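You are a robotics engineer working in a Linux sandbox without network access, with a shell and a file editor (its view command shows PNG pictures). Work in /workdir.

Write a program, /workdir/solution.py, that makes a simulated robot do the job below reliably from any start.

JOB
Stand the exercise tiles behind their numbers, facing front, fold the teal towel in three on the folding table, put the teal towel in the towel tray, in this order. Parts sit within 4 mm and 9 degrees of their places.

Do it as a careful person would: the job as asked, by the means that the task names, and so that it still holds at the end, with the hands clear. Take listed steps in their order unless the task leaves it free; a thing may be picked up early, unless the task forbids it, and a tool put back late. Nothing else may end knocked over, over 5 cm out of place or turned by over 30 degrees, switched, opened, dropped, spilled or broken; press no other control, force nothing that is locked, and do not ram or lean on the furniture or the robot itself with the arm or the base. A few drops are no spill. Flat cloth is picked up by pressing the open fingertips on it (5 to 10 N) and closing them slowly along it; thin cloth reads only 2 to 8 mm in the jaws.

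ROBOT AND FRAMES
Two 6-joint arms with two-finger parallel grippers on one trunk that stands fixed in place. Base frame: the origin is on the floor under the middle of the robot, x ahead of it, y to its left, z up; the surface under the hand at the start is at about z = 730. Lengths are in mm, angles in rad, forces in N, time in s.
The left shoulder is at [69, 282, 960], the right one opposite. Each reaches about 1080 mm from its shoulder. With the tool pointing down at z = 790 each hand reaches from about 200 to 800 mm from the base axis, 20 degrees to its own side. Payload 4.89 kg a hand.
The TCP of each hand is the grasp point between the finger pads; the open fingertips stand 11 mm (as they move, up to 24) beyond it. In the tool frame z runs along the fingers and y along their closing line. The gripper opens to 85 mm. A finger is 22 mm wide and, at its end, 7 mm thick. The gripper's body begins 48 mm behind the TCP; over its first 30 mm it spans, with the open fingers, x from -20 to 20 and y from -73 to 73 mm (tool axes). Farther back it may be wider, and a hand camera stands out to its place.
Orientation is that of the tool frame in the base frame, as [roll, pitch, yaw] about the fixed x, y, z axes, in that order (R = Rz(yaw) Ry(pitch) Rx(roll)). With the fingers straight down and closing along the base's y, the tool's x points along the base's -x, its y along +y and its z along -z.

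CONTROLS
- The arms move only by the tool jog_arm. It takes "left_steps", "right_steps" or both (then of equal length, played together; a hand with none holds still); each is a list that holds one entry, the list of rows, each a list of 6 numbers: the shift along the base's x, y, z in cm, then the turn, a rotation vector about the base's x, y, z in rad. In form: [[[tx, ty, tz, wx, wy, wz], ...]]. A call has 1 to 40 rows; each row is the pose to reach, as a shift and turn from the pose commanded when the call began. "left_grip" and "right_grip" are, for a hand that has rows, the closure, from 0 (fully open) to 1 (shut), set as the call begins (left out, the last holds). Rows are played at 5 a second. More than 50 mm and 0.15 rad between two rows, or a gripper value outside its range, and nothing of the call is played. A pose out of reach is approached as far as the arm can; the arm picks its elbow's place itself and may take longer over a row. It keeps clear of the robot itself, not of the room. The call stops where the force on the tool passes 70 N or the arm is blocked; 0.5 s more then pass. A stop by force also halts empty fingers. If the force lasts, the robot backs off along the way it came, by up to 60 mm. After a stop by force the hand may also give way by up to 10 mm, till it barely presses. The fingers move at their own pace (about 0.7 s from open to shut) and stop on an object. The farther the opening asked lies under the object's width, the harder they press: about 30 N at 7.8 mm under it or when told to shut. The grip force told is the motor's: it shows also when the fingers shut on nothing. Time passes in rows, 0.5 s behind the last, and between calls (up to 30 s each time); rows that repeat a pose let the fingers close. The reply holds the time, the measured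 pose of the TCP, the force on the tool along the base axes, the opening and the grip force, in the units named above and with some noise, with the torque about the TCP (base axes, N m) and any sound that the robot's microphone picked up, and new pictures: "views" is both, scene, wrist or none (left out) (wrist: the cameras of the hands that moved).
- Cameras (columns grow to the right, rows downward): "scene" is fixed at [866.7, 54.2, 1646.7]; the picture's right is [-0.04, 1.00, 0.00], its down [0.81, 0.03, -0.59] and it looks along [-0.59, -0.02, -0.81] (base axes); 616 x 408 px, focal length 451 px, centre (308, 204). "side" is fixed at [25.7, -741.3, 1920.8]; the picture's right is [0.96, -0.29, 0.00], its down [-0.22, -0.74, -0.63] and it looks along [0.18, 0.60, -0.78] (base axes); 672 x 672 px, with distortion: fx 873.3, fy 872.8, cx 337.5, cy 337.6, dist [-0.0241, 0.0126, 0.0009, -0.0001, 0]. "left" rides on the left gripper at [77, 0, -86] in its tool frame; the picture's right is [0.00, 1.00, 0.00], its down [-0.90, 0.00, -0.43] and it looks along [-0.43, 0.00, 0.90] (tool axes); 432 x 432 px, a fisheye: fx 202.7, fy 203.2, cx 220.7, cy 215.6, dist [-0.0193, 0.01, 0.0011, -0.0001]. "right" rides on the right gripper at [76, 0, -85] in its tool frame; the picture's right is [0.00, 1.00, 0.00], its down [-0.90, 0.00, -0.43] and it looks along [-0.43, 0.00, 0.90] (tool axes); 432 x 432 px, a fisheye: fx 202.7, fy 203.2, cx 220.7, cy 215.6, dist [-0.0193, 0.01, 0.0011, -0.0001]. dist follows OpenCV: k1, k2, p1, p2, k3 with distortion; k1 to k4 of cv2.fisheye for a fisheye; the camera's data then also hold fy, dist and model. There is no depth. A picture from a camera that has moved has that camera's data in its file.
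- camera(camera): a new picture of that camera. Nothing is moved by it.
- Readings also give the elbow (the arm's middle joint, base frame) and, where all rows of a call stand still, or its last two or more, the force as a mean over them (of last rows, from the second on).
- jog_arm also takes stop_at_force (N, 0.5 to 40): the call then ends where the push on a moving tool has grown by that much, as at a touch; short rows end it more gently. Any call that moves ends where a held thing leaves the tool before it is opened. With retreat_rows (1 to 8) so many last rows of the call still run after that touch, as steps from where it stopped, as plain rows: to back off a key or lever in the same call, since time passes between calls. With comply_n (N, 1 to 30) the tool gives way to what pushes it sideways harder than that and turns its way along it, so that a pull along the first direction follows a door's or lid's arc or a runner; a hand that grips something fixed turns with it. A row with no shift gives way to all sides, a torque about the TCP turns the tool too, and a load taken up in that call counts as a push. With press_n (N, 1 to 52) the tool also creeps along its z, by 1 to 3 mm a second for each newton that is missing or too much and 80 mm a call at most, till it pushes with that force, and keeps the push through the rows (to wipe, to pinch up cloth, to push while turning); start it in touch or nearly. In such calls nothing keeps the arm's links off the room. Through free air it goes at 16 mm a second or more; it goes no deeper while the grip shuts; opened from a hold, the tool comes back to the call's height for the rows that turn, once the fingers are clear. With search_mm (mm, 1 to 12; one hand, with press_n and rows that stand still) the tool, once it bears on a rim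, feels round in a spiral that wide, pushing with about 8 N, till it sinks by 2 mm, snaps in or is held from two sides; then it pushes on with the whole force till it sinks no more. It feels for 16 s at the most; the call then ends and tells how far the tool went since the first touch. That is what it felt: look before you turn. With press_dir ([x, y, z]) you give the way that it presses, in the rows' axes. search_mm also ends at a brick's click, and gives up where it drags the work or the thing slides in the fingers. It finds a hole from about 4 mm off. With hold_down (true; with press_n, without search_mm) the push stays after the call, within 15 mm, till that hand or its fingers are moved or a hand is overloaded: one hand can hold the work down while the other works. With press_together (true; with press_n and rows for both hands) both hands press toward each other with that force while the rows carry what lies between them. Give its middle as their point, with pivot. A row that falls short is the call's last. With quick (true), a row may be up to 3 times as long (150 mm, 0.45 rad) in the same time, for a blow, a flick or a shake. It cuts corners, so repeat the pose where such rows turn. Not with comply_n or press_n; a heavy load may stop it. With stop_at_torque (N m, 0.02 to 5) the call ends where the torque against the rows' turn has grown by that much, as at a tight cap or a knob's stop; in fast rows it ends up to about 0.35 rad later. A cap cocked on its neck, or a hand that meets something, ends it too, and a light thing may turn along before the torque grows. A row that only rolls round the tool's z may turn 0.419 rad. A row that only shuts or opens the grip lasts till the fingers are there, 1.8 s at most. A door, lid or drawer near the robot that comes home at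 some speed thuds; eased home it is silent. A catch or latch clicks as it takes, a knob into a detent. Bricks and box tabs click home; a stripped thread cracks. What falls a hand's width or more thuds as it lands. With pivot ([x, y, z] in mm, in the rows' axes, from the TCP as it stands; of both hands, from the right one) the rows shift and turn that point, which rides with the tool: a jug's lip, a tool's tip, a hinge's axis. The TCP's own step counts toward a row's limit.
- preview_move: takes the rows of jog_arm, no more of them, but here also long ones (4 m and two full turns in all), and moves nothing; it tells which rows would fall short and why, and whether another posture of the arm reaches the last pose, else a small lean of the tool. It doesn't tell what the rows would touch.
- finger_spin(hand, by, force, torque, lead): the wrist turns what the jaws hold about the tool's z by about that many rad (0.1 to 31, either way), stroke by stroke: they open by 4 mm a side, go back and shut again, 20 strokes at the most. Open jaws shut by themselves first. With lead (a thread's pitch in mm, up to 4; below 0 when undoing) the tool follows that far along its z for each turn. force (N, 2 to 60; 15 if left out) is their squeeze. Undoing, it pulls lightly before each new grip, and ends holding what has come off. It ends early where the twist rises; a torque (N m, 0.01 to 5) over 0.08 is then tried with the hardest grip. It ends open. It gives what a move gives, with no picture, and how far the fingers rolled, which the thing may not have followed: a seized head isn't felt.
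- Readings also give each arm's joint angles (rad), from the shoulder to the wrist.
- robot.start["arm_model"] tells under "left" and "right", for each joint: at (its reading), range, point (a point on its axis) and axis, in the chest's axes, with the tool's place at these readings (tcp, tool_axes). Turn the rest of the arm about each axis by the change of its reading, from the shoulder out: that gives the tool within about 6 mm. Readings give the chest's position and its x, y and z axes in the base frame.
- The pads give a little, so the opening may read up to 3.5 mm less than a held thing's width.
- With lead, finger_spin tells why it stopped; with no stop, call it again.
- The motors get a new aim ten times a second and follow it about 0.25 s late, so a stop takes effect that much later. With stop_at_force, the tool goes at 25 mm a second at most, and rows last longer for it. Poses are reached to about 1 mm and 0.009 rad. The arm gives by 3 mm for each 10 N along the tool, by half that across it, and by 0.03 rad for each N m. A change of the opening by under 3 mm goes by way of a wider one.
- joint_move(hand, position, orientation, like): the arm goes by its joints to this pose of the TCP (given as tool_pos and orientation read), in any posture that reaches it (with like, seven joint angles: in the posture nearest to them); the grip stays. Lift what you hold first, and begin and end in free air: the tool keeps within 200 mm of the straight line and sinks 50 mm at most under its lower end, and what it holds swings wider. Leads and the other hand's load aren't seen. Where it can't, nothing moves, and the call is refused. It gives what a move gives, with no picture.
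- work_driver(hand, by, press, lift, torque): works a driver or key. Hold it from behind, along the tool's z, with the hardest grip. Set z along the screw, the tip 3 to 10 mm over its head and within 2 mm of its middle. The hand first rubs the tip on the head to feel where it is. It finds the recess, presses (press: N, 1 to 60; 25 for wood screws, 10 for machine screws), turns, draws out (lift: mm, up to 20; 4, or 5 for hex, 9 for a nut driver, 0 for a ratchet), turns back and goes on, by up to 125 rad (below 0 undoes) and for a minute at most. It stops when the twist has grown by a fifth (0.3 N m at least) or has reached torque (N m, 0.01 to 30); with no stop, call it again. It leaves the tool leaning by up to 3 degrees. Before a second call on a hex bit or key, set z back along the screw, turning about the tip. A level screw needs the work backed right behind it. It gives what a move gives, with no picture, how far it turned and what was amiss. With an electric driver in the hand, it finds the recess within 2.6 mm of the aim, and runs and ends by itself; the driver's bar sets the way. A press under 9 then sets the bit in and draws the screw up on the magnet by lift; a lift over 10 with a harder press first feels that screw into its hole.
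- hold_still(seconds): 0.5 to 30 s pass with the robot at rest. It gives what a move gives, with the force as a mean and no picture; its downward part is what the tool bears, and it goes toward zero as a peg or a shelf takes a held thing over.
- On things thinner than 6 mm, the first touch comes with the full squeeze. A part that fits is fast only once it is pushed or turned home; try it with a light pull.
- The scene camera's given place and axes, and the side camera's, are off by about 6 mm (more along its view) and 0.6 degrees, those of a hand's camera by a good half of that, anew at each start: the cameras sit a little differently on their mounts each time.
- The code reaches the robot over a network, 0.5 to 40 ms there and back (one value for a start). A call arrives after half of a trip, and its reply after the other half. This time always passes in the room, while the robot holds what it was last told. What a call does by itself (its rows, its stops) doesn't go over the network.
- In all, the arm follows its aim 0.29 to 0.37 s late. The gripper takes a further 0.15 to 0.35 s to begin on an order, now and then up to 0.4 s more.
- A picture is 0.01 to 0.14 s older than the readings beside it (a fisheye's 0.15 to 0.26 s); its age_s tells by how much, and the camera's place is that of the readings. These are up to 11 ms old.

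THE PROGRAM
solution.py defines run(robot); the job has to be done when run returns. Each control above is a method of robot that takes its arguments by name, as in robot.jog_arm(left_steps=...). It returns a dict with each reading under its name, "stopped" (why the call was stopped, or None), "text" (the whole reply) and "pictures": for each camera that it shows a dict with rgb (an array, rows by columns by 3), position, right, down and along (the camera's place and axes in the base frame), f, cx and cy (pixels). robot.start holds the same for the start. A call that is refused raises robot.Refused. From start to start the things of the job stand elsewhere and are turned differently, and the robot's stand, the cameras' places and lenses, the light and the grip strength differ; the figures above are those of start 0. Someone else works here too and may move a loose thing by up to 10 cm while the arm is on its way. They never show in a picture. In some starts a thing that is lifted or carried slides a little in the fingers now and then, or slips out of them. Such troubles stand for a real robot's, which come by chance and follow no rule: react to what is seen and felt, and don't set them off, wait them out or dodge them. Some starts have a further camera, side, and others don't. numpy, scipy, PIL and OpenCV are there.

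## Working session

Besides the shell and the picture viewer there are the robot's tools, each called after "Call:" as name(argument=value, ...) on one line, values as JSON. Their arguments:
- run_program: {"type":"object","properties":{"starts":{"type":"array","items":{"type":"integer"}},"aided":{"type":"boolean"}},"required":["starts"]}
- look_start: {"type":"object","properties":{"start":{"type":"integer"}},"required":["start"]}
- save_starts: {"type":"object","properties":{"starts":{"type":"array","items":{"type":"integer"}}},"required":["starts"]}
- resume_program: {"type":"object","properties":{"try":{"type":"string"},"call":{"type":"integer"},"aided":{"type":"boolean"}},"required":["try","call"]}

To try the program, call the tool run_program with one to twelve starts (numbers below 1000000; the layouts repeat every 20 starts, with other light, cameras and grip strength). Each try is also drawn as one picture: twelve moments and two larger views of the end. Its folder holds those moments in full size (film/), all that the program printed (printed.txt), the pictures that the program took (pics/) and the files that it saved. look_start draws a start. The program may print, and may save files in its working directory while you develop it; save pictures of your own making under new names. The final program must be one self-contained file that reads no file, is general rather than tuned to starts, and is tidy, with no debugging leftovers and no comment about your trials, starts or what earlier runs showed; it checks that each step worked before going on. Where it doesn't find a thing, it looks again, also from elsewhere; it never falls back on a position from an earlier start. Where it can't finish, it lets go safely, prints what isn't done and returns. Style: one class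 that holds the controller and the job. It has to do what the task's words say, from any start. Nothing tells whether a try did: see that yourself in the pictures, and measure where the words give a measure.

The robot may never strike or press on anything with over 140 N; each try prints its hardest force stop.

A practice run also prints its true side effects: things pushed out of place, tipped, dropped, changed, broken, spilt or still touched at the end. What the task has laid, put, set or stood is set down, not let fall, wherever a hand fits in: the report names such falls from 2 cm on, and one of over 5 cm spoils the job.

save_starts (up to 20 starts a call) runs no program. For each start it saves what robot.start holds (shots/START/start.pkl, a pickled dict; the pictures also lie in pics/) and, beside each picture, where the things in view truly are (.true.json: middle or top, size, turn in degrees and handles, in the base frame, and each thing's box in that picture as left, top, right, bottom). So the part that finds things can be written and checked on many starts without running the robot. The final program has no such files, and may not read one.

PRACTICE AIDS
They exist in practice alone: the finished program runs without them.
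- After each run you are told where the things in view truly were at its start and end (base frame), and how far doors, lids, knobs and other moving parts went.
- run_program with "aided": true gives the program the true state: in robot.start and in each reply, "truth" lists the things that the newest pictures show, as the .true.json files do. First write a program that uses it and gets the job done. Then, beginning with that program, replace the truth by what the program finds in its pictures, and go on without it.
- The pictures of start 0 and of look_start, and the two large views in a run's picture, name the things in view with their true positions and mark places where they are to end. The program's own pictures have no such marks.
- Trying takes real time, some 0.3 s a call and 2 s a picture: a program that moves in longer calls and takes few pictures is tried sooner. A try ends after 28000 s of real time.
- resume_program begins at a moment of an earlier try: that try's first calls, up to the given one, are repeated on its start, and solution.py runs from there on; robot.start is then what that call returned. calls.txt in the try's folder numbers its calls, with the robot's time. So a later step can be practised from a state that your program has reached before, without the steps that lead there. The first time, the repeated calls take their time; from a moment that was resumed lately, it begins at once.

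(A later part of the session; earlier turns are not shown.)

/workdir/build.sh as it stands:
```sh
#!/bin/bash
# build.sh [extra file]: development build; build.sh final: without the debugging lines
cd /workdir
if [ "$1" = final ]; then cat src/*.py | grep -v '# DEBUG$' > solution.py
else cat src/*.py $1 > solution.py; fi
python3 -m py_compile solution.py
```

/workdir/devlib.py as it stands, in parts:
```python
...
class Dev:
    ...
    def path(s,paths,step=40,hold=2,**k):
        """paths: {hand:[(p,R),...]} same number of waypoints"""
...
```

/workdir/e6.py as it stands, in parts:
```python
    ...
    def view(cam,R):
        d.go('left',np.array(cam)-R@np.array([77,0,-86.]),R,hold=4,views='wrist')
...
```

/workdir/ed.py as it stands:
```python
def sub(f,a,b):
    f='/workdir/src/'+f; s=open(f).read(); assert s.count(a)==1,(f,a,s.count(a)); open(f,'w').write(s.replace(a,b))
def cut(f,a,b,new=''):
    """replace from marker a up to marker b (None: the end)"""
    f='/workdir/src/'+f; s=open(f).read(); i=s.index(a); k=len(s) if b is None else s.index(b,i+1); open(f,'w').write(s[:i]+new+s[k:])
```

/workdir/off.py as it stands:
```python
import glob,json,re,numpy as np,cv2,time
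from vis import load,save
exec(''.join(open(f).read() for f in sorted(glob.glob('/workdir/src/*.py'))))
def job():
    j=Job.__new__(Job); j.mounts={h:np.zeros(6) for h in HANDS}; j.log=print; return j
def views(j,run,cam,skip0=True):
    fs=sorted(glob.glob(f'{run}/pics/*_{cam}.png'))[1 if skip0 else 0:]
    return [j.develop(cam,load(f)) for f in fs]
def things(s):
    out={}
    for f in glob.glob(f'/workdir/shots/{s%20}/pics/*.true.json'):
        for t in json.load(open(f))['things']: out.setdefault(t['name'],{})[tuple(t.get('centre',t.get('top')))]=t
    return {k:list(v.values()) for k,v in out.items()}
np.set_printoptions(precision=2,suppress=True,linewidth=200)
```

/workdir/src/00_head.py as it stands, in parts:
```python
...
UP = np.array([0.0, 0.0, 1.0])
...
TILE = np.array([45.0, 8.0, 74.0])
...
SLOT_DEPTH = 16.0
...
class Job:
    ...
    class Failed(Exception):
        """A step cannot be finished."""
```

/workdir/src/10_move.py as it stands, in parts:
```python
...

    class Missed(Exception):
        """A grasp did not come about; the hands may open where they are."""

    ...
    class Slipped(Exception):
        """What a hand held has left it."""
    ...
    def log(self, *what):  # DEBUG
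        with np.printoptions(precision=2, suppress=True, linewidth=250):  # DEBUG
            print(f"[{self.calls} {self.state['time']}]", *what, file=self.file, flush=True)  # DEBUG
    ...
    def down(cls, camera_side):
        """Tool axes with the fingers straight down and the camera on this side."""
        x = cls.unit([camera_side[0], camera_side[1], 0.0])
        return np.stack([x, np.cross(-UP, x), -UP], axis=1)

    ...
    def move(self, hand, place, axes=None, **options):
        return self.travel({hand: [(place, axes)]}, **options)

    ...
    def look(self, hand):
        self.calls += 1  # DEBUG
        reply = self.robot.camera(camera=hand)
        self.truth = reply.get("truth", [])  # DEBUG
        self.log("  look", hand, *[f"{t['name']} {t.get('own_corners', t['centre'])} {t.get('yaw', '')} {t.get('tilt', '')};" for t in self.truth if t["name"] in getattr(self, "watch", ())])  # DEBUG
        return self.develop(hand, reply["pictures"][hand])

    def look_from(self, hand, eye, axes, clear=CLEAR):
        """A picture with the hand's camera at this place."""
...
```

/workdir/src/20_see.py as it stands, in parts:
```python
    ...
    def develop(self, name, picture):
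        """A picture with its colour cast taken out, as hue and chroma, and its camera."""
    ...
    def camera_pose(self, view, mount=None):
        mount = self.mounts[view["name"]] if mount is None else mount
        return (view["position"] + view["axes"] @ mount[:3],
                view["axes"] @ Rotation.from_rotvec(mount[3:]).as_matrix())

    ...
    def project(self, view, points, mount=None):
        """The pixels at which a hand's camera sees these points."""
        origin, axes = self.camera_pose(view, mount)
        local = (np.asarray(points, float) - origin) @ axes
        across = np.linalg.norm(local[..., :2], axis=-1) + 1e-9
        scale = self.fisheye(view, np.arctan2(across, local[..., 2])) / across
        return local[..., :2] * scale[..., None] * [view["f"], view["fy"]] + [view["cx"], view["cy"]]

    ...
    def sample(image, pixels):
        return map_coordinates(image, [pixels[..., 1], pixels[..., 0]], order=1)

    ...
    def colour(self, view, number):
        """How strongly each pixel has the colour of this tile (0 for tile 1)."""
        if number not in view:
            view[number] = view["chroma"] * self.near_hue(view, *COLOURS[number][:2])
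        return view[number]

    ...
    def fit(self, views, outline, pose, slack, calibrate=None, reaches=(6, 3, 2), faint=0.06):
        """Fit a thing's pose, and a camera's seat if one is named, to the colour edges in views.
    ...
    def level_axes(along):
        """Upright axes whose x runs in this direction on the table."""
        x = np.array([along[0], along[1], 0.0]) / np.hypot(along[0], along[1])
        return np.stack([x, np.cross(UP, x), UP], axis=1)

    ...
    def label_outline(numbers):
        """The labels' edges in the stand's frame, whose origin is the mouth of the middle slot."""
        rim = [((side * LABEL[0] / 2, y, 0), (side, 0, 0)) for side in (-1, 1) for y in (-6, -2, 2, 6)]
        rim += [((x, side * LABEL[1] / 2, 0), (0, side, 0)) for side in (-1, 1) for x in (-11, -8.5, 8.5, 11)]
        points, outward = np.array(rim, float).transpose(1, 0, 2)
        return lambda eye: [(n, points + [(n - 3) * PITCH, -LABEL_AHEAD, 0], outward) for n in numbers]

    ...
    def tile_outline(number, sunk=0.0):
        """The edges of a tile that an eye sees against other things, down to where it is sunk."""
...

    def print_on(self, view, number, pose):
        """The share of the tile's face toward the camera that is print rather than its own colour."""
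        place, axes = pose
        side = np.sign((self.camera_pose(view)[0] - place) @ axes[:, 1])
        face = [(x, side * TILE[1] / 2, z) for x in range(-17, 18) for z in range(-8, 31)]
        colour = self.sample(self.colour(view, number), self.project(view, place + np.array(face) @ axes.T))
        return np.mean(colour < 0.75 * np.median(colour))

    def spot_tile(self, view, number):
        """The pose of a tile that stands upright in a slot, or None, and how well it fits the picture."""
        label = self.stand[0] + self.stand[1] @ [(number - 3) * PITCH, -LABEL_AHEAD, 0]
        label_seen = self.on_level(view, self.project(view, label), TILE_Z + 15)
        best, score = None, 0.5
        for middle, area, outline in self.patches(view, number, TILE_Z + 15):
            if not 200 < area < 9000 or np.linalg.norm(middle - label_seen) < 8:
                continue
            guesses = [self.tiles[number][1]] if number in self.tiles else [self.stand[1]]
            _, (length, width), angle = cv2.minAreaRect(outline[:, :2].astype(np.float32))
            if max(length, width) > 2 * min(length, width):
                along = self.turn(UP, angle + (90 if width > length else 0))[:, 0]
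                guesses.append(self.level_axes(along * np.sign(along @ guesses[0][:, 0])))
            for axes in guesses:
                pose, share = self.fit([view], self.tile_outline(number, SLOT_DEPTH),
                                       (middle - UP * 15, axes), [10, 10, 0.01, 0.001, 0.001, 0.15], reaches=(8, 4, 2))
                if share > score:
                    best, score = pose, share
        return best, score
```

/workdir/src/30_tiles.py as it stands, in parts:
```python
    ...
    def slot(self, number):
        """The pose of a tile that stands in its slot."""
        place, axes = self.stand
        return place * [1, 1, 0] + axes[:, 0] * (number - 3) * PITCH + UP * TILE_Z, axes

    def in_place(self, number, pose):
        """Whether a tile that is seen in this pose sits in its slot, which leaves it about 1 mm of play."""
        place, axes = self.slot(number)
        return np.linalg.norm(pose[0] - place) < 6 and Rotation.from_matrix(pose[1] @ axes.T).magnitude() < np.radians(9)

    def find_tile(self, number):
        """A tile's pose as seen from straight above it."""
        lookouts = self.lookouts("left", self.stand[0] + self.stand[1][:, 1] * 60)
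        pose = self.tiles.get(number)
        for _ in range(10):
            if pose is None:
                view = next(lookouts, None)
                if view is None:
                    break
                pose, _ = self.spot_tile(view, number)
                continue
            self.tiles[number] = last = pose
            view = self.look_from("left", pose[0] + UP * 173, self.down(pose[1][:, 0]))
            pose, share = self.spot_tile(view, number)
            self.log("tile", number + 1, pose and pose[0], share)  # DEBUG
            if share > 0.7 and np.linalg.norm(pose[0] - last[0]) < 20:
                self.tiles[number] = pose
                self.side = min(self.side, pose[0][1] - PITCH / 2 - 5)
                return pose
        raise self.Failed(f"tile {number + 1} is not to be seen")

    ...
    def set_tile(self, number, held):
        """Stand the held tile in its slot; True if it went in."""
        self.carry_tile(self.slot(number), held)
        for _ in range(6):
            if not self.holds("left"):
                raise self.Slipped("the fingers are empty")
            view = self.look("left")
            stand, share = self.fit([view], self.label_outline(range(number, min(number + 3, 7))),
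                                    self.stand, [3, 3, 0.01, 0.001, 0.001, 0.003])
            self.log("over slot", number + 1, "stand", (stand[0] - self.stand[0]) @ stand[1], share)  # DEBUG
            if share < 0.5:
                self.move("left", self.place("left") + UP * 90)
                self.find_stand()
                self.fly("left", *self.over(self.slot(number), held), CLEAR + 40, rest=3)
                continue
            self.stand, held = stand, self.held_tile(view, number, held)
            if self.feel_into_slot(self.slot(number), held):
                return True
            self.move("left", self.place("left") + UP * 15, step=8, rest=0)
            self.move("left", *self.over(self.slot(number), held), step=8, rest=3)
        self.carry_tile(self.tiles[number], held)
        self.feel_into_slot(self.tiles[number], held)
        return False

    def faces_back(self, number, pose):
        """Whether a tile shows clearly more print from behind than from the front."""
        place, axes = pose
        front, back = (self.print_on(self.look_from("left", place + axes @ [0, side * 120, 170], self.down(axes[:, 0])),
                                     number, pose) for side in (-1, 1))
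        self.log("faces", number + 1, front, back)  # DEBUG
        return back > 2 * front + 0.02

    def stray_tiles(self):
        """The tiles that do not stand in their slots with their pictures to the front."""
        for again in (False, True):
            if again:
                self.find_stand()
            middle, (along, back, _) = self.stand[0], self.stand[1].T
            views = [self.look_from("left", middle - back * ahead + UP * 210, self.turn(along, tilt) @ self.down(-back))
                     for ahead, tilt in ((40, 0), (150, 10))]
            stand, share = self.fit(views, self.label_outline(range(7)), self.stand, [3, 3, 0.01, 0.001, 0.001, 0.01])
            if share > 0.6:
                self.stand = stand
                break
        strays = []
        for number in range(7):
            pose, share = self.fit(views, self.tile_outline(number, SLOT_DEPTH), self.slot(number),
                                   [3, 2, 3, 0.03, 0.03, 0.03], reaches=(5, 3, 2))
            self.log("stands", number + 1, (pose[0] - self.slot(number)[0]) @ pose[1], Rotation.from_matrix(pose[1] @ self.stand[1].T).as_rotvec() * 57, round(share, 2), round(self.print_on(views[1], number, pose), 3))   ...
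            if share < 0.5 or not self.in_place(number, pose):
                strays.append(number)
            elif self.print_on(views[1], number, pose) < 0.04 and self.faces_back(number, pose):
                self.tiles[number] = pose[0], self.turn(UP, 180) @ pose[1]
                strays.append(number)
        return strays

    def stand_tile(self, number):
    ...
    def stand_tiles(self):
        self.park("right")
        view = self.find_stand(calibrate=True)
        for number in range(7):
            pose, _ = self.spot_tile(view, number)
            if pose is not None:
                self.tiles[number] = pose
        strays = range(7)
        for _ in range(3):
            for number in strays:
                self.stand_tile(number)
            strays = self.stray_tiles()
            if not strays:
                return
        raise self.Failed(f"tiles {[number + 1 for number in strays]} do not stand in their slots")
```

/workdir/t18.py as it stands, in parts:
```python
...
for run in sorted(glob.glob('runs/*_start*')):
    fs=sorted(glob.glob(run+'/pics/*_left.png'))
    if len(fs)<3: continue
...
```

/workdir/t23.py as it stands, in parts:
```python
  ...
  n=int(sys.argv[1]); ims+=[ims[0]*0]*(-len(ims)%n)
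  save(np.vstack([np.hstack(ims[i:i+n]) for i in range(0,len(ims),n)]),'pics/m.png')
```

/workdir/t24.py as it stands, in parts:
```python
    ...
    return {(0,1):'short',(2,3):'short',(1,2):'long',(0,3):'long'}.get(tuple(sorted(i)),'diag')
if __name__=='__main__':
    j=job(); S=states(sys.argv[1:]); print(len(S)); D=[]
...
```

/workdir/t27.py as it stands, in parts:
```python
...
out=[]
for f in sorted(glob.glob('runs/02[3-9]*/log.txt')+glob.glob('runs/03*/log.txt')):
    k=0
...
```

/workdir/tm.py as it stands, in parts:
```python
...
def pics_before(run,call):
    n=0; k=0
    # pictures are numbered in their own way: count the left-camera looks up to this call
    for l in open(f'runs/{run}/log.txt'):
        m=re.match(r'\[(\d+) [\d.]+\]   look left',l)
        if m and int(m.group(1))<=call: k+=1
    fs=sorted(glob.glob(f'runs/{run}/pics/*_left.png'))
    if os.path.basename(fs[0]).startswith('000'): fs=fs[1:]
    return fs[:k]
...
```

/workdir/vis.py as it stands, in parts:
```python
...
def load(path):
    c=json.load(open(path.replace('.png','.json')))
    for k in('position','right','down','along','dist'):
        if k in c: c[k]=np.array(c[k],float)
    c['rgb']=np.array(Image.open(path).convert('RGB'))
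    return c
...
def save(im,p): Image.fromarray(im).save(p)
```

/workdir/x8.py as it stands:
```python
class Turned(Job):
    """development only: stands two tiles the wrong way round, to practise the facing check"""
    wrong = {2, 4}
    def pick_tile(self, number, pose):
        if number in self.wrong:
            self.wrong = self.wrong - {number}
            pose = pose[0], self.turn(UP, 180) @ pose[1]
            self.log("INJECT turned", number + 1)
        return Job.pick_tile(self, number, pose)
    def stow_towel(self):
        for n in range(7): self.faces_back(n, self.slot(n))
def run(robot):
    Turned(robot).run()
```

```bash
cd /workdir; cat > t28.py <<'EOF'
from off import *
import sys
from PIL import Image
def faces(run):
    j=job(); j.log=lambda *a:None
    L=open(run+'/log.txt').read().split('\n')
    fs=sorted(glob.glob(run+'/pics/*_left.png'))[1:]
    k=-1; out=[]
    for l in L:
        if '  look left' in l: k+=1
        m=re.search(r'\] stand \[(.*?)\] \[(.*?)\] [\d.]+ \[(.*?)\]',l)
        if m:
            j.stand=np.array(m[1].split(),float),j.level_axes(np.array(m[2].split(),float)); j.mounts['left']=np.array(m[3].split(),float)/[1,1,1,57,57,57]
        if '] stands 1' in l:
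            vs=[j.develop('left',load(f)) for f in fs[k-1:k+1]]
            j.stand,_=j.fit(vs,j.label_outline(range(7)),j.stand,[3,3,.01,.001,.001,.02])
            for n in range(7):
                pose,_=j.fit(vs,j.tile_outline(n,SLOT_DEPTH),j.slot(n),[3,2,3,.03,.03,.03],reaches=(5,3,2))
                out.append(('check',n,vs[1],pose,j.mounts['left'].copy()))
        m=re.search(r'\] faces (\d)',l)
        if m:
            n=int(m[1])-1
            for nm,f in zip(('front','back'),fs[k-1:k+1]): out.append((nm,n,j.develop('left',load(f)),j.slot(n),j.mounts['left'].copy()))
    return j,out
def face(j,view,number,pose,image):
    place,axes=pose
    side=np.sign((j.camera_pose(view)[0]-place)@axes[:,1])
    f=np.array([[(x,side*4,z) for x in range(-18,19)] for z in range(32,-11,-1)],float)
    return j.sample(image,j.project(view,place+f@axes.T))
def measure(j,view,n,pose):
    c=face(j,view,n,pose,j.colour(view,n))
    h=cv2.morphologyEx(c,cv2.MORPH_BLACKHAT,np.ones((1,9)))
    return np.mean(h>0.2*np.median(c)),c
if __name__=='__main__':
    rows=[]
    for run in sys.argv[1:]:
        j,out=faces(run)
        for kind in ('check','front','back'):
            o=[x for x in out if x[0]==kind][:7]; r=[];ms=[]
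            for _,n,v,p,mt in o:
                j.mounts['left']=mt
                m,c=measure(j,v,n,p); ms.append(m)
                r+= [np.stack([face(j,v,n,p,v['rgb'][...,k].astype(float)) for k in range(3)],-1),np.repeat((c/np.median(c)*150)[...,None],3,-1)]
            if o: print(run,kind,np.round(ms,3)); rows.append(np.hstack(r))
    im=np.vstack(rows).clip(0,255).astype(np.uint8); Image.fromarray(im).resize((im.shape[1]*2,im.shape[0]*2)).save('pics/m.png')
EOF
python3 t28.py runs/037_start7 runs/037_start11
```

```text
runs/037_start7 check [0.   0.07 0.02 0.1  0.   0.07 0.02]
runs/037_start7 front [0.07 0.11 0.   0.12 0.   0.11 0.1 ]
runs/037_start7 back [0.   0.   0.11 0.   0.09 0.   0.  ]
runs/037_start11 check [0.   0.02 0.04 0.16 0.   0.07 0.03]
runs/037_start11 front [0.09 0.07 0.   0.15 0.   0.12 0.11]
runs/037_start11 back [0.   0.   0.14 0.   0.12 0.   0.  ]
```

View /workdir/pics/m.png

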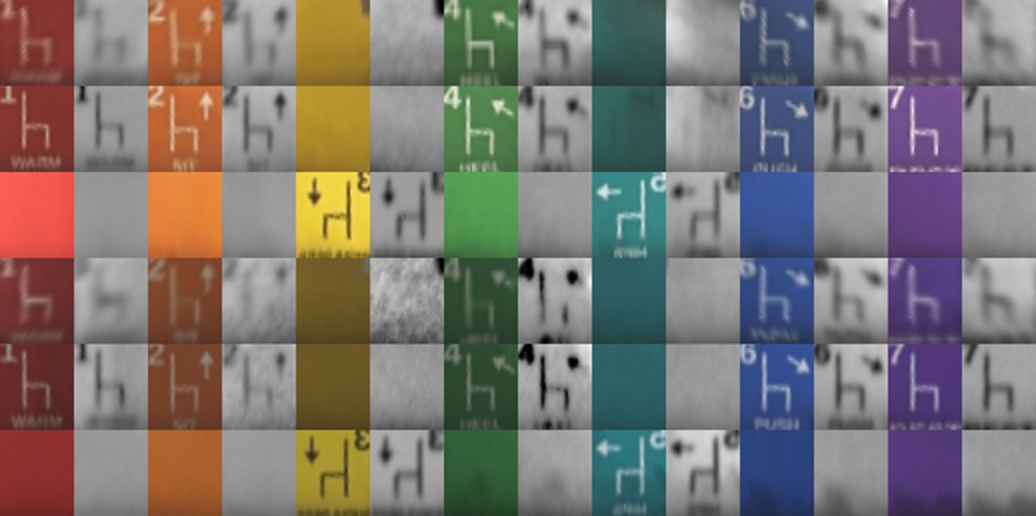

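```bash
cd /workdir; cat > t29.py <<'EOF'
from t28 import *
from multiprocessing import Pool
def meas(j,view,pose):
    place,axes=pose
    side=np.sign((j.camera_pose(view)[0]-place)@axes[:,1])
    f=[[(x,side*4,z) for x in range(-16,17)] for z in range(-8,28)]
    g=np.log(j.sample(view['rgb'].mean(-1)+1,j.project(view,place+np.array(f)@axes.T))).mean(0) if 0 else np.log(j.sample(view['rgb'].mean(-1)+1,j.project(view,place+np.array(f)@axes.T)))
    g=gaussian_filter1d(g,2,axis=0)
    return np.std(g-gaussian_filter1d(g,3,axis=1))
def one(run):
    try: j,out=faces(run)
    except Exception as e: return run,str(e)
    r={}
    for kind,n,v,p,mt in out:
        j.mounts['left']=mt; r.setdefault(kind,[]).append(round(1000*meas(j,v,p)))
    return run,r
if __name__=='__main__':
    for r in Pool(4).map(one,sorted(sum([glob.glob('runs/'+p) for p in sys.argv[1:]],[]))): print(*r)
EOF
python3 t29.py '037*' '034*' '026*' '025*'
```

```text
runs/025_start20 {'check': [55, 53, 66, 95, 65, 64, 44]}
runs/025_start22 {'check': [66, 64, 103, 117, 95, 95, 86]}
runs/025_start27 {'check': [60, 61, 93, 101, 85, 82, 60]}
runs/025_start31 {'check': [80, 70, 115, 120, 105, 104, 88]}
runs/025_start34 {'check': [73, 63, 94, 100, 81, 69, 51]}
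runs/025_start37 {'check': [72, 68, 127, 134, 105, 108, 87]}
runs/026_start23 {'check': [69, 65, 105, 102, 81, 83, 55, 73, 62, 97, 111, 76, 78, 61]}
runs/026_start24 {'check': [44, 52, 73, 97, 74, 70, 52, 47, 53, 69, 99, 75, 67, 51]}
runs/026_start25 {'check': [58, 63, 86, 103, 75, 72, 53, 58, 60, 86, 113, 68, 70, 52]}
runs/026_start26 {'check': [62, 60, 92, 106, 81, 83, 66, 61, 61, 87, 111, 82, 82, 63]}
runs/026_start28 {'check': [61, 57, 87, 90, 72, 68, 54, 62, 60, 85, 109, 74, 66, 53]}
runs/026_start29 {'check': [72, 71, 109, 117, 88, 82, 64, 71, 68, 107, 113, 86, 84, 64]}
runs/026_start30 {'check': [41, 47, 68, 98, 72, 70, 54, 41, 48, 67, 90, 75, 69, 50]}
runs/026_start32 {'check': [44, 50, 66, 84, 70, 60, 42, 44, 47, 63, 98, 63, 57, 41]}
runs/026_start33 {'check': [51, 53, 70, 107, 76, 68, 42, 48, 53, 72, 108, 76, 67, 42]}
runs/026_start35 {'check': [79, 74, 120, 120, 92, 91, 64, 74, 72, 114, 116, 90, 91, 65]}
runs/026_start36 {'check': [41, 43, 63, 96, 70, 66, 47, 41, 47, 61, 94, 66, 63, 47]}
runs/026_start41 {'check': [57, 57, 81, 105, 78, 66, 45, 61, 56, 79, 100, 77, 66, 47]}
runs/034_start102 {'check': [56, 56, 91, 110, 93, 94, 73, 56, 57, 98, 121, 91, 100, 71]}
runs/034_start232 {'check': [62, 52, 90, 109, 74, 73, 55, 62, 44, 89, 101, 73, 74, 51]}
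runs/034_start244 {'check': [69, 67, 102, 103, 86, 81, 72, 66, 59, 96, 105, 86, 80, 67]}
runs/034_start275 {'check': [53, 52, 75, 100, 69, 63, 41, 54, 52, 63, 88, 69, 57, 39]}
runs/034_start289 {'check': [70, 69, 121, 125, 92, 81, 73, 71, 69, 115, 117, 86, 85, 77]}
runs/037_start11 {'check': [69, 66, 6, 98, 5, 89, 73, 68, 67, 6, 109, 5, 88, 78], 'front': [111, 80, 4, 117, 5, 122, 113], 'back': [4, 4, 140, 11, 113, 12, 11]}
runs/037_start7 {'check': [77, 69, 10, 115, 7, 90, 76, 78, 70, 12, 121, 7, 91, 77, 76, 70, 8, 114, 93, 92, 79], 'front': [111, 89, 5, 129, 13, 125, 114, 12], 'back': [5, 5, 169, 6, 113, 6, 5, 113]}
```

```bash
cd /workdir; cat > /tmp/ed4.py <<'EOF'
import sys; sys.path.insert(0,'/workdir')
from ed import *
cut('20_see.py','    def print_on(','    def spot_tile(','''    def print_on(self, view, pose):
        """How much print shows on the face that a tile turns to the camera: the contrast of its upright lines."""
        place, axes = pose
        side = np.sign((self.camera_pose(view)[0] - place) @ axes[:, 1])
        face = [[(x, side * TILE[1] / 2, z) for x in range(-16, 17)] for z in range(-8, 28)]
        grey = np.log(self.sample(view["rgb"].mean(-1) + 1, self.project(view, place + np.array(face) @ axes.T)))
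        grey = gaussian_filter1d(grey, 2, axis=0)
        return np.std(grey - gaussian_filter1d(grey, 3, axis=1))

''')
cut('30_tiles.py','    def faces_back(','    def stray_tiles(','''    def faces_back(self, pose):
        """Whether a tile shows clearly more print from behind than from the front."""
        place, axes = pose
        eyes = [place + axes @ [0, side * 120, 170] for side in (-1, 1)]
        front, back = (self.print_on(self.look_from("left", eye, self.down(axes[:, 0])), pose) for eye in eyes)
        self.log("faces", front, back)  # DEBUG
        return back > 3 * front

''')
sub('30_tiles.py','round(self.print_on(views[1], number, pose), 3))','round(self.print_on(views[1], pose), 3))')
sub('30_tiles.py','elif self.print_on(views[1], number, pose) < 0.04 and self.faces_back(number, pose):','elif self.print_on(views[1], pose) < 0.025 and self.faces_back(pose):')
sub('30_tiles.py','''                raise self.Slipped("the fingers are empty")
            view = self.look("left")
''','''                raise self.Slipped("the fingers are empty")
            if number + 1 in self.tiles and self.in_place(number + 1, self.tiles[number + 1]):
                self.move("left", self.place("left") + UP * 30, step=15, rest=3)  # the neighbour hides the foot
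            view = self.look("left")
''')
sub('30_tiles.py','''            for number in strays:
                self.stand_tile(number)
''','''            for number in strays:
                with contextlib.suppress(self.Unseen):
                    self.stand_tile(number)
''')
sub('30_tiles.py','raise self.Failed(f"tile {number + 1} is not to be seen")','raise self.Unseen(f"tile {number + 1} is not to be seen")')
sub('10_move.py','''    class Missed(Exception):''','''    class Unseen(Failed):
        """A tile is nowhere to be seen upright."""

    class Missed(Exception):''')
EOF
python3 /tmp/ed4.py; sed -i 's/        for n in range(7): self.faces_back(n, self.slot(n))/        pass/' x8.py; ./build.sh x8.py
```

```text
(no output)
```

Call:
run_program(starts=[7,11], aided=true)

```text
start 7: the program ran to its end; ended at 353 s after 211 calls; force stops 0; side effects: none; picture: runs/038_start7/film.png
truly, at the start (base frame, mm): exercise stand middle [625.0, 194.0, 743.0], turned -88.0 degrees; exercise tile middle [716.0, 154.0, 777.0], turned -90.0 degrees; exercise tile middle [715.0, 48.0, 777.0], turned -90.0 degrees; exercise tile middle [717.0, 366.0, 777.0], turned -90.0 degrees; exercise tile middle [715.0, 101.0, 777.0], turned -90.0 degrees; exercise tile middle [717.0, 313.0, 777.0], turned -90.0 degrees; exercise tile middle [716.0, 207.0, 777.0], turned -90.0 degrees; exercise tile middle [716.0, 260.0, 777.0], turned -90.0 degrees; teal towel middle [451.0, -151.0, 750.0], its own corners [[449.0, -177.0, 733.0], [518.0, -253.0, 737.0], [536.0, -31.0, 743.0], [272.0, -91.0, 733.0]], 33% lying open; folding table top [685.0, -295.0, 730.0], turned -90.0 degrees; towel tray top [445.0, 225.0, 735.0], turned -90.0 degrees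; thumb nut middle [629.0, 505.0, 737.0], turned -90.0 degrees; thumb nut middle [683.0, 505.0, 737.0], turned -90.0 degrees; thumb nut middle [575.0, 505.0, 737.0], turned -90.0 degrees; thumb nut middle [737.0, 505.0, 737.0], turned -90.0 degrees; keeper strip middle [700.0, 564.0, 746.0], turned -90.0 degrees
truly, at the end (base frame, mm): exercise stand middle [625.0, 192.0, 743.0], turned -88.0 degrees; exercise tile middle [623.0, 351.0, 777.0], turned -87.0 degrees; exercise tile middle [625.0, 298.0, 777.0], turned -87.0 degrees; exercise tile middle [627.0, 245.0, 777.0], turned -87.0 degrees; exercise tile middle [629.0, 192.0, 777.0], turned -88.0 degrees; exercise tile middle [632.0, 139.0, 777.0], turned -87.0 degrees; exercise tile middle [634.0, 86.0, 777.0], turned -88.0 degrees; exercise tile middle [636.0, 33.0, 777.0], turned -87.0 degrees; teal towel middle [451.0, -151.0, 750.0], its own corners [[449.0, -177.0, 733.0], [518.0, -253.0, 737.0], [536.0, -31.0, 743.0], [272.0, -91.0, 733.0]], 33% lying open; folding table top [685.0, -295.0, 730.0], turned -90.0 degrees; towel tray top [445.0, 225.0, 735.0], turned -90.0 degrees; thumb nut middle [575.0, 505.0, 737.0], turned -90.0 degrees; thumb nut middle [629.0, 505.0, 737.0], turned -90.0 degrees; folded grey shorts middle [471.0, -810.0, 754.0], turned -89.0 degrees; folded grey shorts middle [463.0, -813.0, 738.0], turned -91.0 degrees; thumb nut middle [683.0, 505.0, 737.0], turned -90.0 degrees
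Not done: fold the towel in three.

start 11: the program ran to its end; ended at 385 s after 219 calls; force stops 0; side effects: none; picture: runs/038_start11/film.png
truly, at the start (base frame, mm): exercise stand middle [539.0, -2.0, 743.0], turned -98.0 degrees; exercise tile middle [651.0, 32.0, 777.0], turned -94.0 degrees; exercise tile middle [643.0, -73.0, 777.0], turned -94.0 degrees; exercise tile middle [666.0, 244.0, 777.0], turned -94.0 degrees; exercise tile middle [647.0, -21.0, 777.0], turned -94.0 degrees; exercise tile middle [662.0, 191.0, 777.0], turned -94.0 degrees; exercise tile middle [655.0, 85.0, 777.0], turned -94.0 degrees; exercise tile middle [659.0, 138.0, 777.0], turned -94.0 degrees; teal towel middle [351.0, -251.0, 750.0], its own corners [[349.0, -277.0, 733.0], [418.0, -353.0, 737.0], [436.0, -131.0, 743.0], [172.0, -191.0, 733.0]], 33% lying open; folding table top [585.0, -395.0, 730.0], turned -90.0 degrees; towel tray top [345.0, 125.0, 735.0], turned -90.0 degrees; tile holder middle [651.0, 85.0, 743.0], turned -94.0 degrees; thumb nut middle [583.0, 405.0, 737.0], turned -90.0 degrees; thumb nut middle [529.0, 405.0, 737.0], turned -90.0 degrees; thumb nut middle [637.0, 405.0, 737.0], turned -90.0 degrees; thumb nut middle [475.0, 405.0, 737.0], turned -90.0 degrees
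truly, at the end (base frame, mm): exercise stand middle [539.0, -3.0, 743.0], turned -98.0 degrees; exercise tile middle [566.0, 153.0, 777.0], turned -98.0 degrees; exercise tile middle [559.0, 101.0, 777.0], turned -98.0 degrees; exercise tile middle [550.0, 48.0, 777.0], turned -98.0 degrees; exercise tile middle [542.0, -4.0, 777.0], turned -98.0 degrees; exercise tile middle [536.0, -56.0, 777.0], turned -98.0 degrees; exercise tile middle [528.0, -109.0, 777.0], turned -98.0 degrees; exercise tile middle [520.0, -161.0, 777.0], turned -99.0 degrees; teal towel middle [351.0, -251.0, 750.0], its own corners [[349.0, -277.0, 733.0], [418.0, -353.0, 737.0], [436.0, -131.0, 743.0], [172.0, -191.0, 733.0]], 33% lying open; folding table top [585.0, -395.0, 730.0], turned -90.0 degrees; towel tray top [345.0, 125.0, 735.0], turned -90.0 degrees; keeper strip middle [600.0, 560.0, 746.0], turned -90.0 degrees; keeper strip middle [600.0, 512.0, 746.0], turned -90.0 degrees; thumb nut middle [475.0, 405.0, 737.0], turned -90.0 degrees; side rail middle [600.0, 605.0, 747.0], turned -90.0 degrees; keeper strip middle [600.0, 464.0, 746.0], turned -90.0 degrees
Not done: fold the towel in three.
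```

```bash
cd /workdir; cp -r src keep/src_038; ./build.sh empty.py
```

```text
(no output)
```

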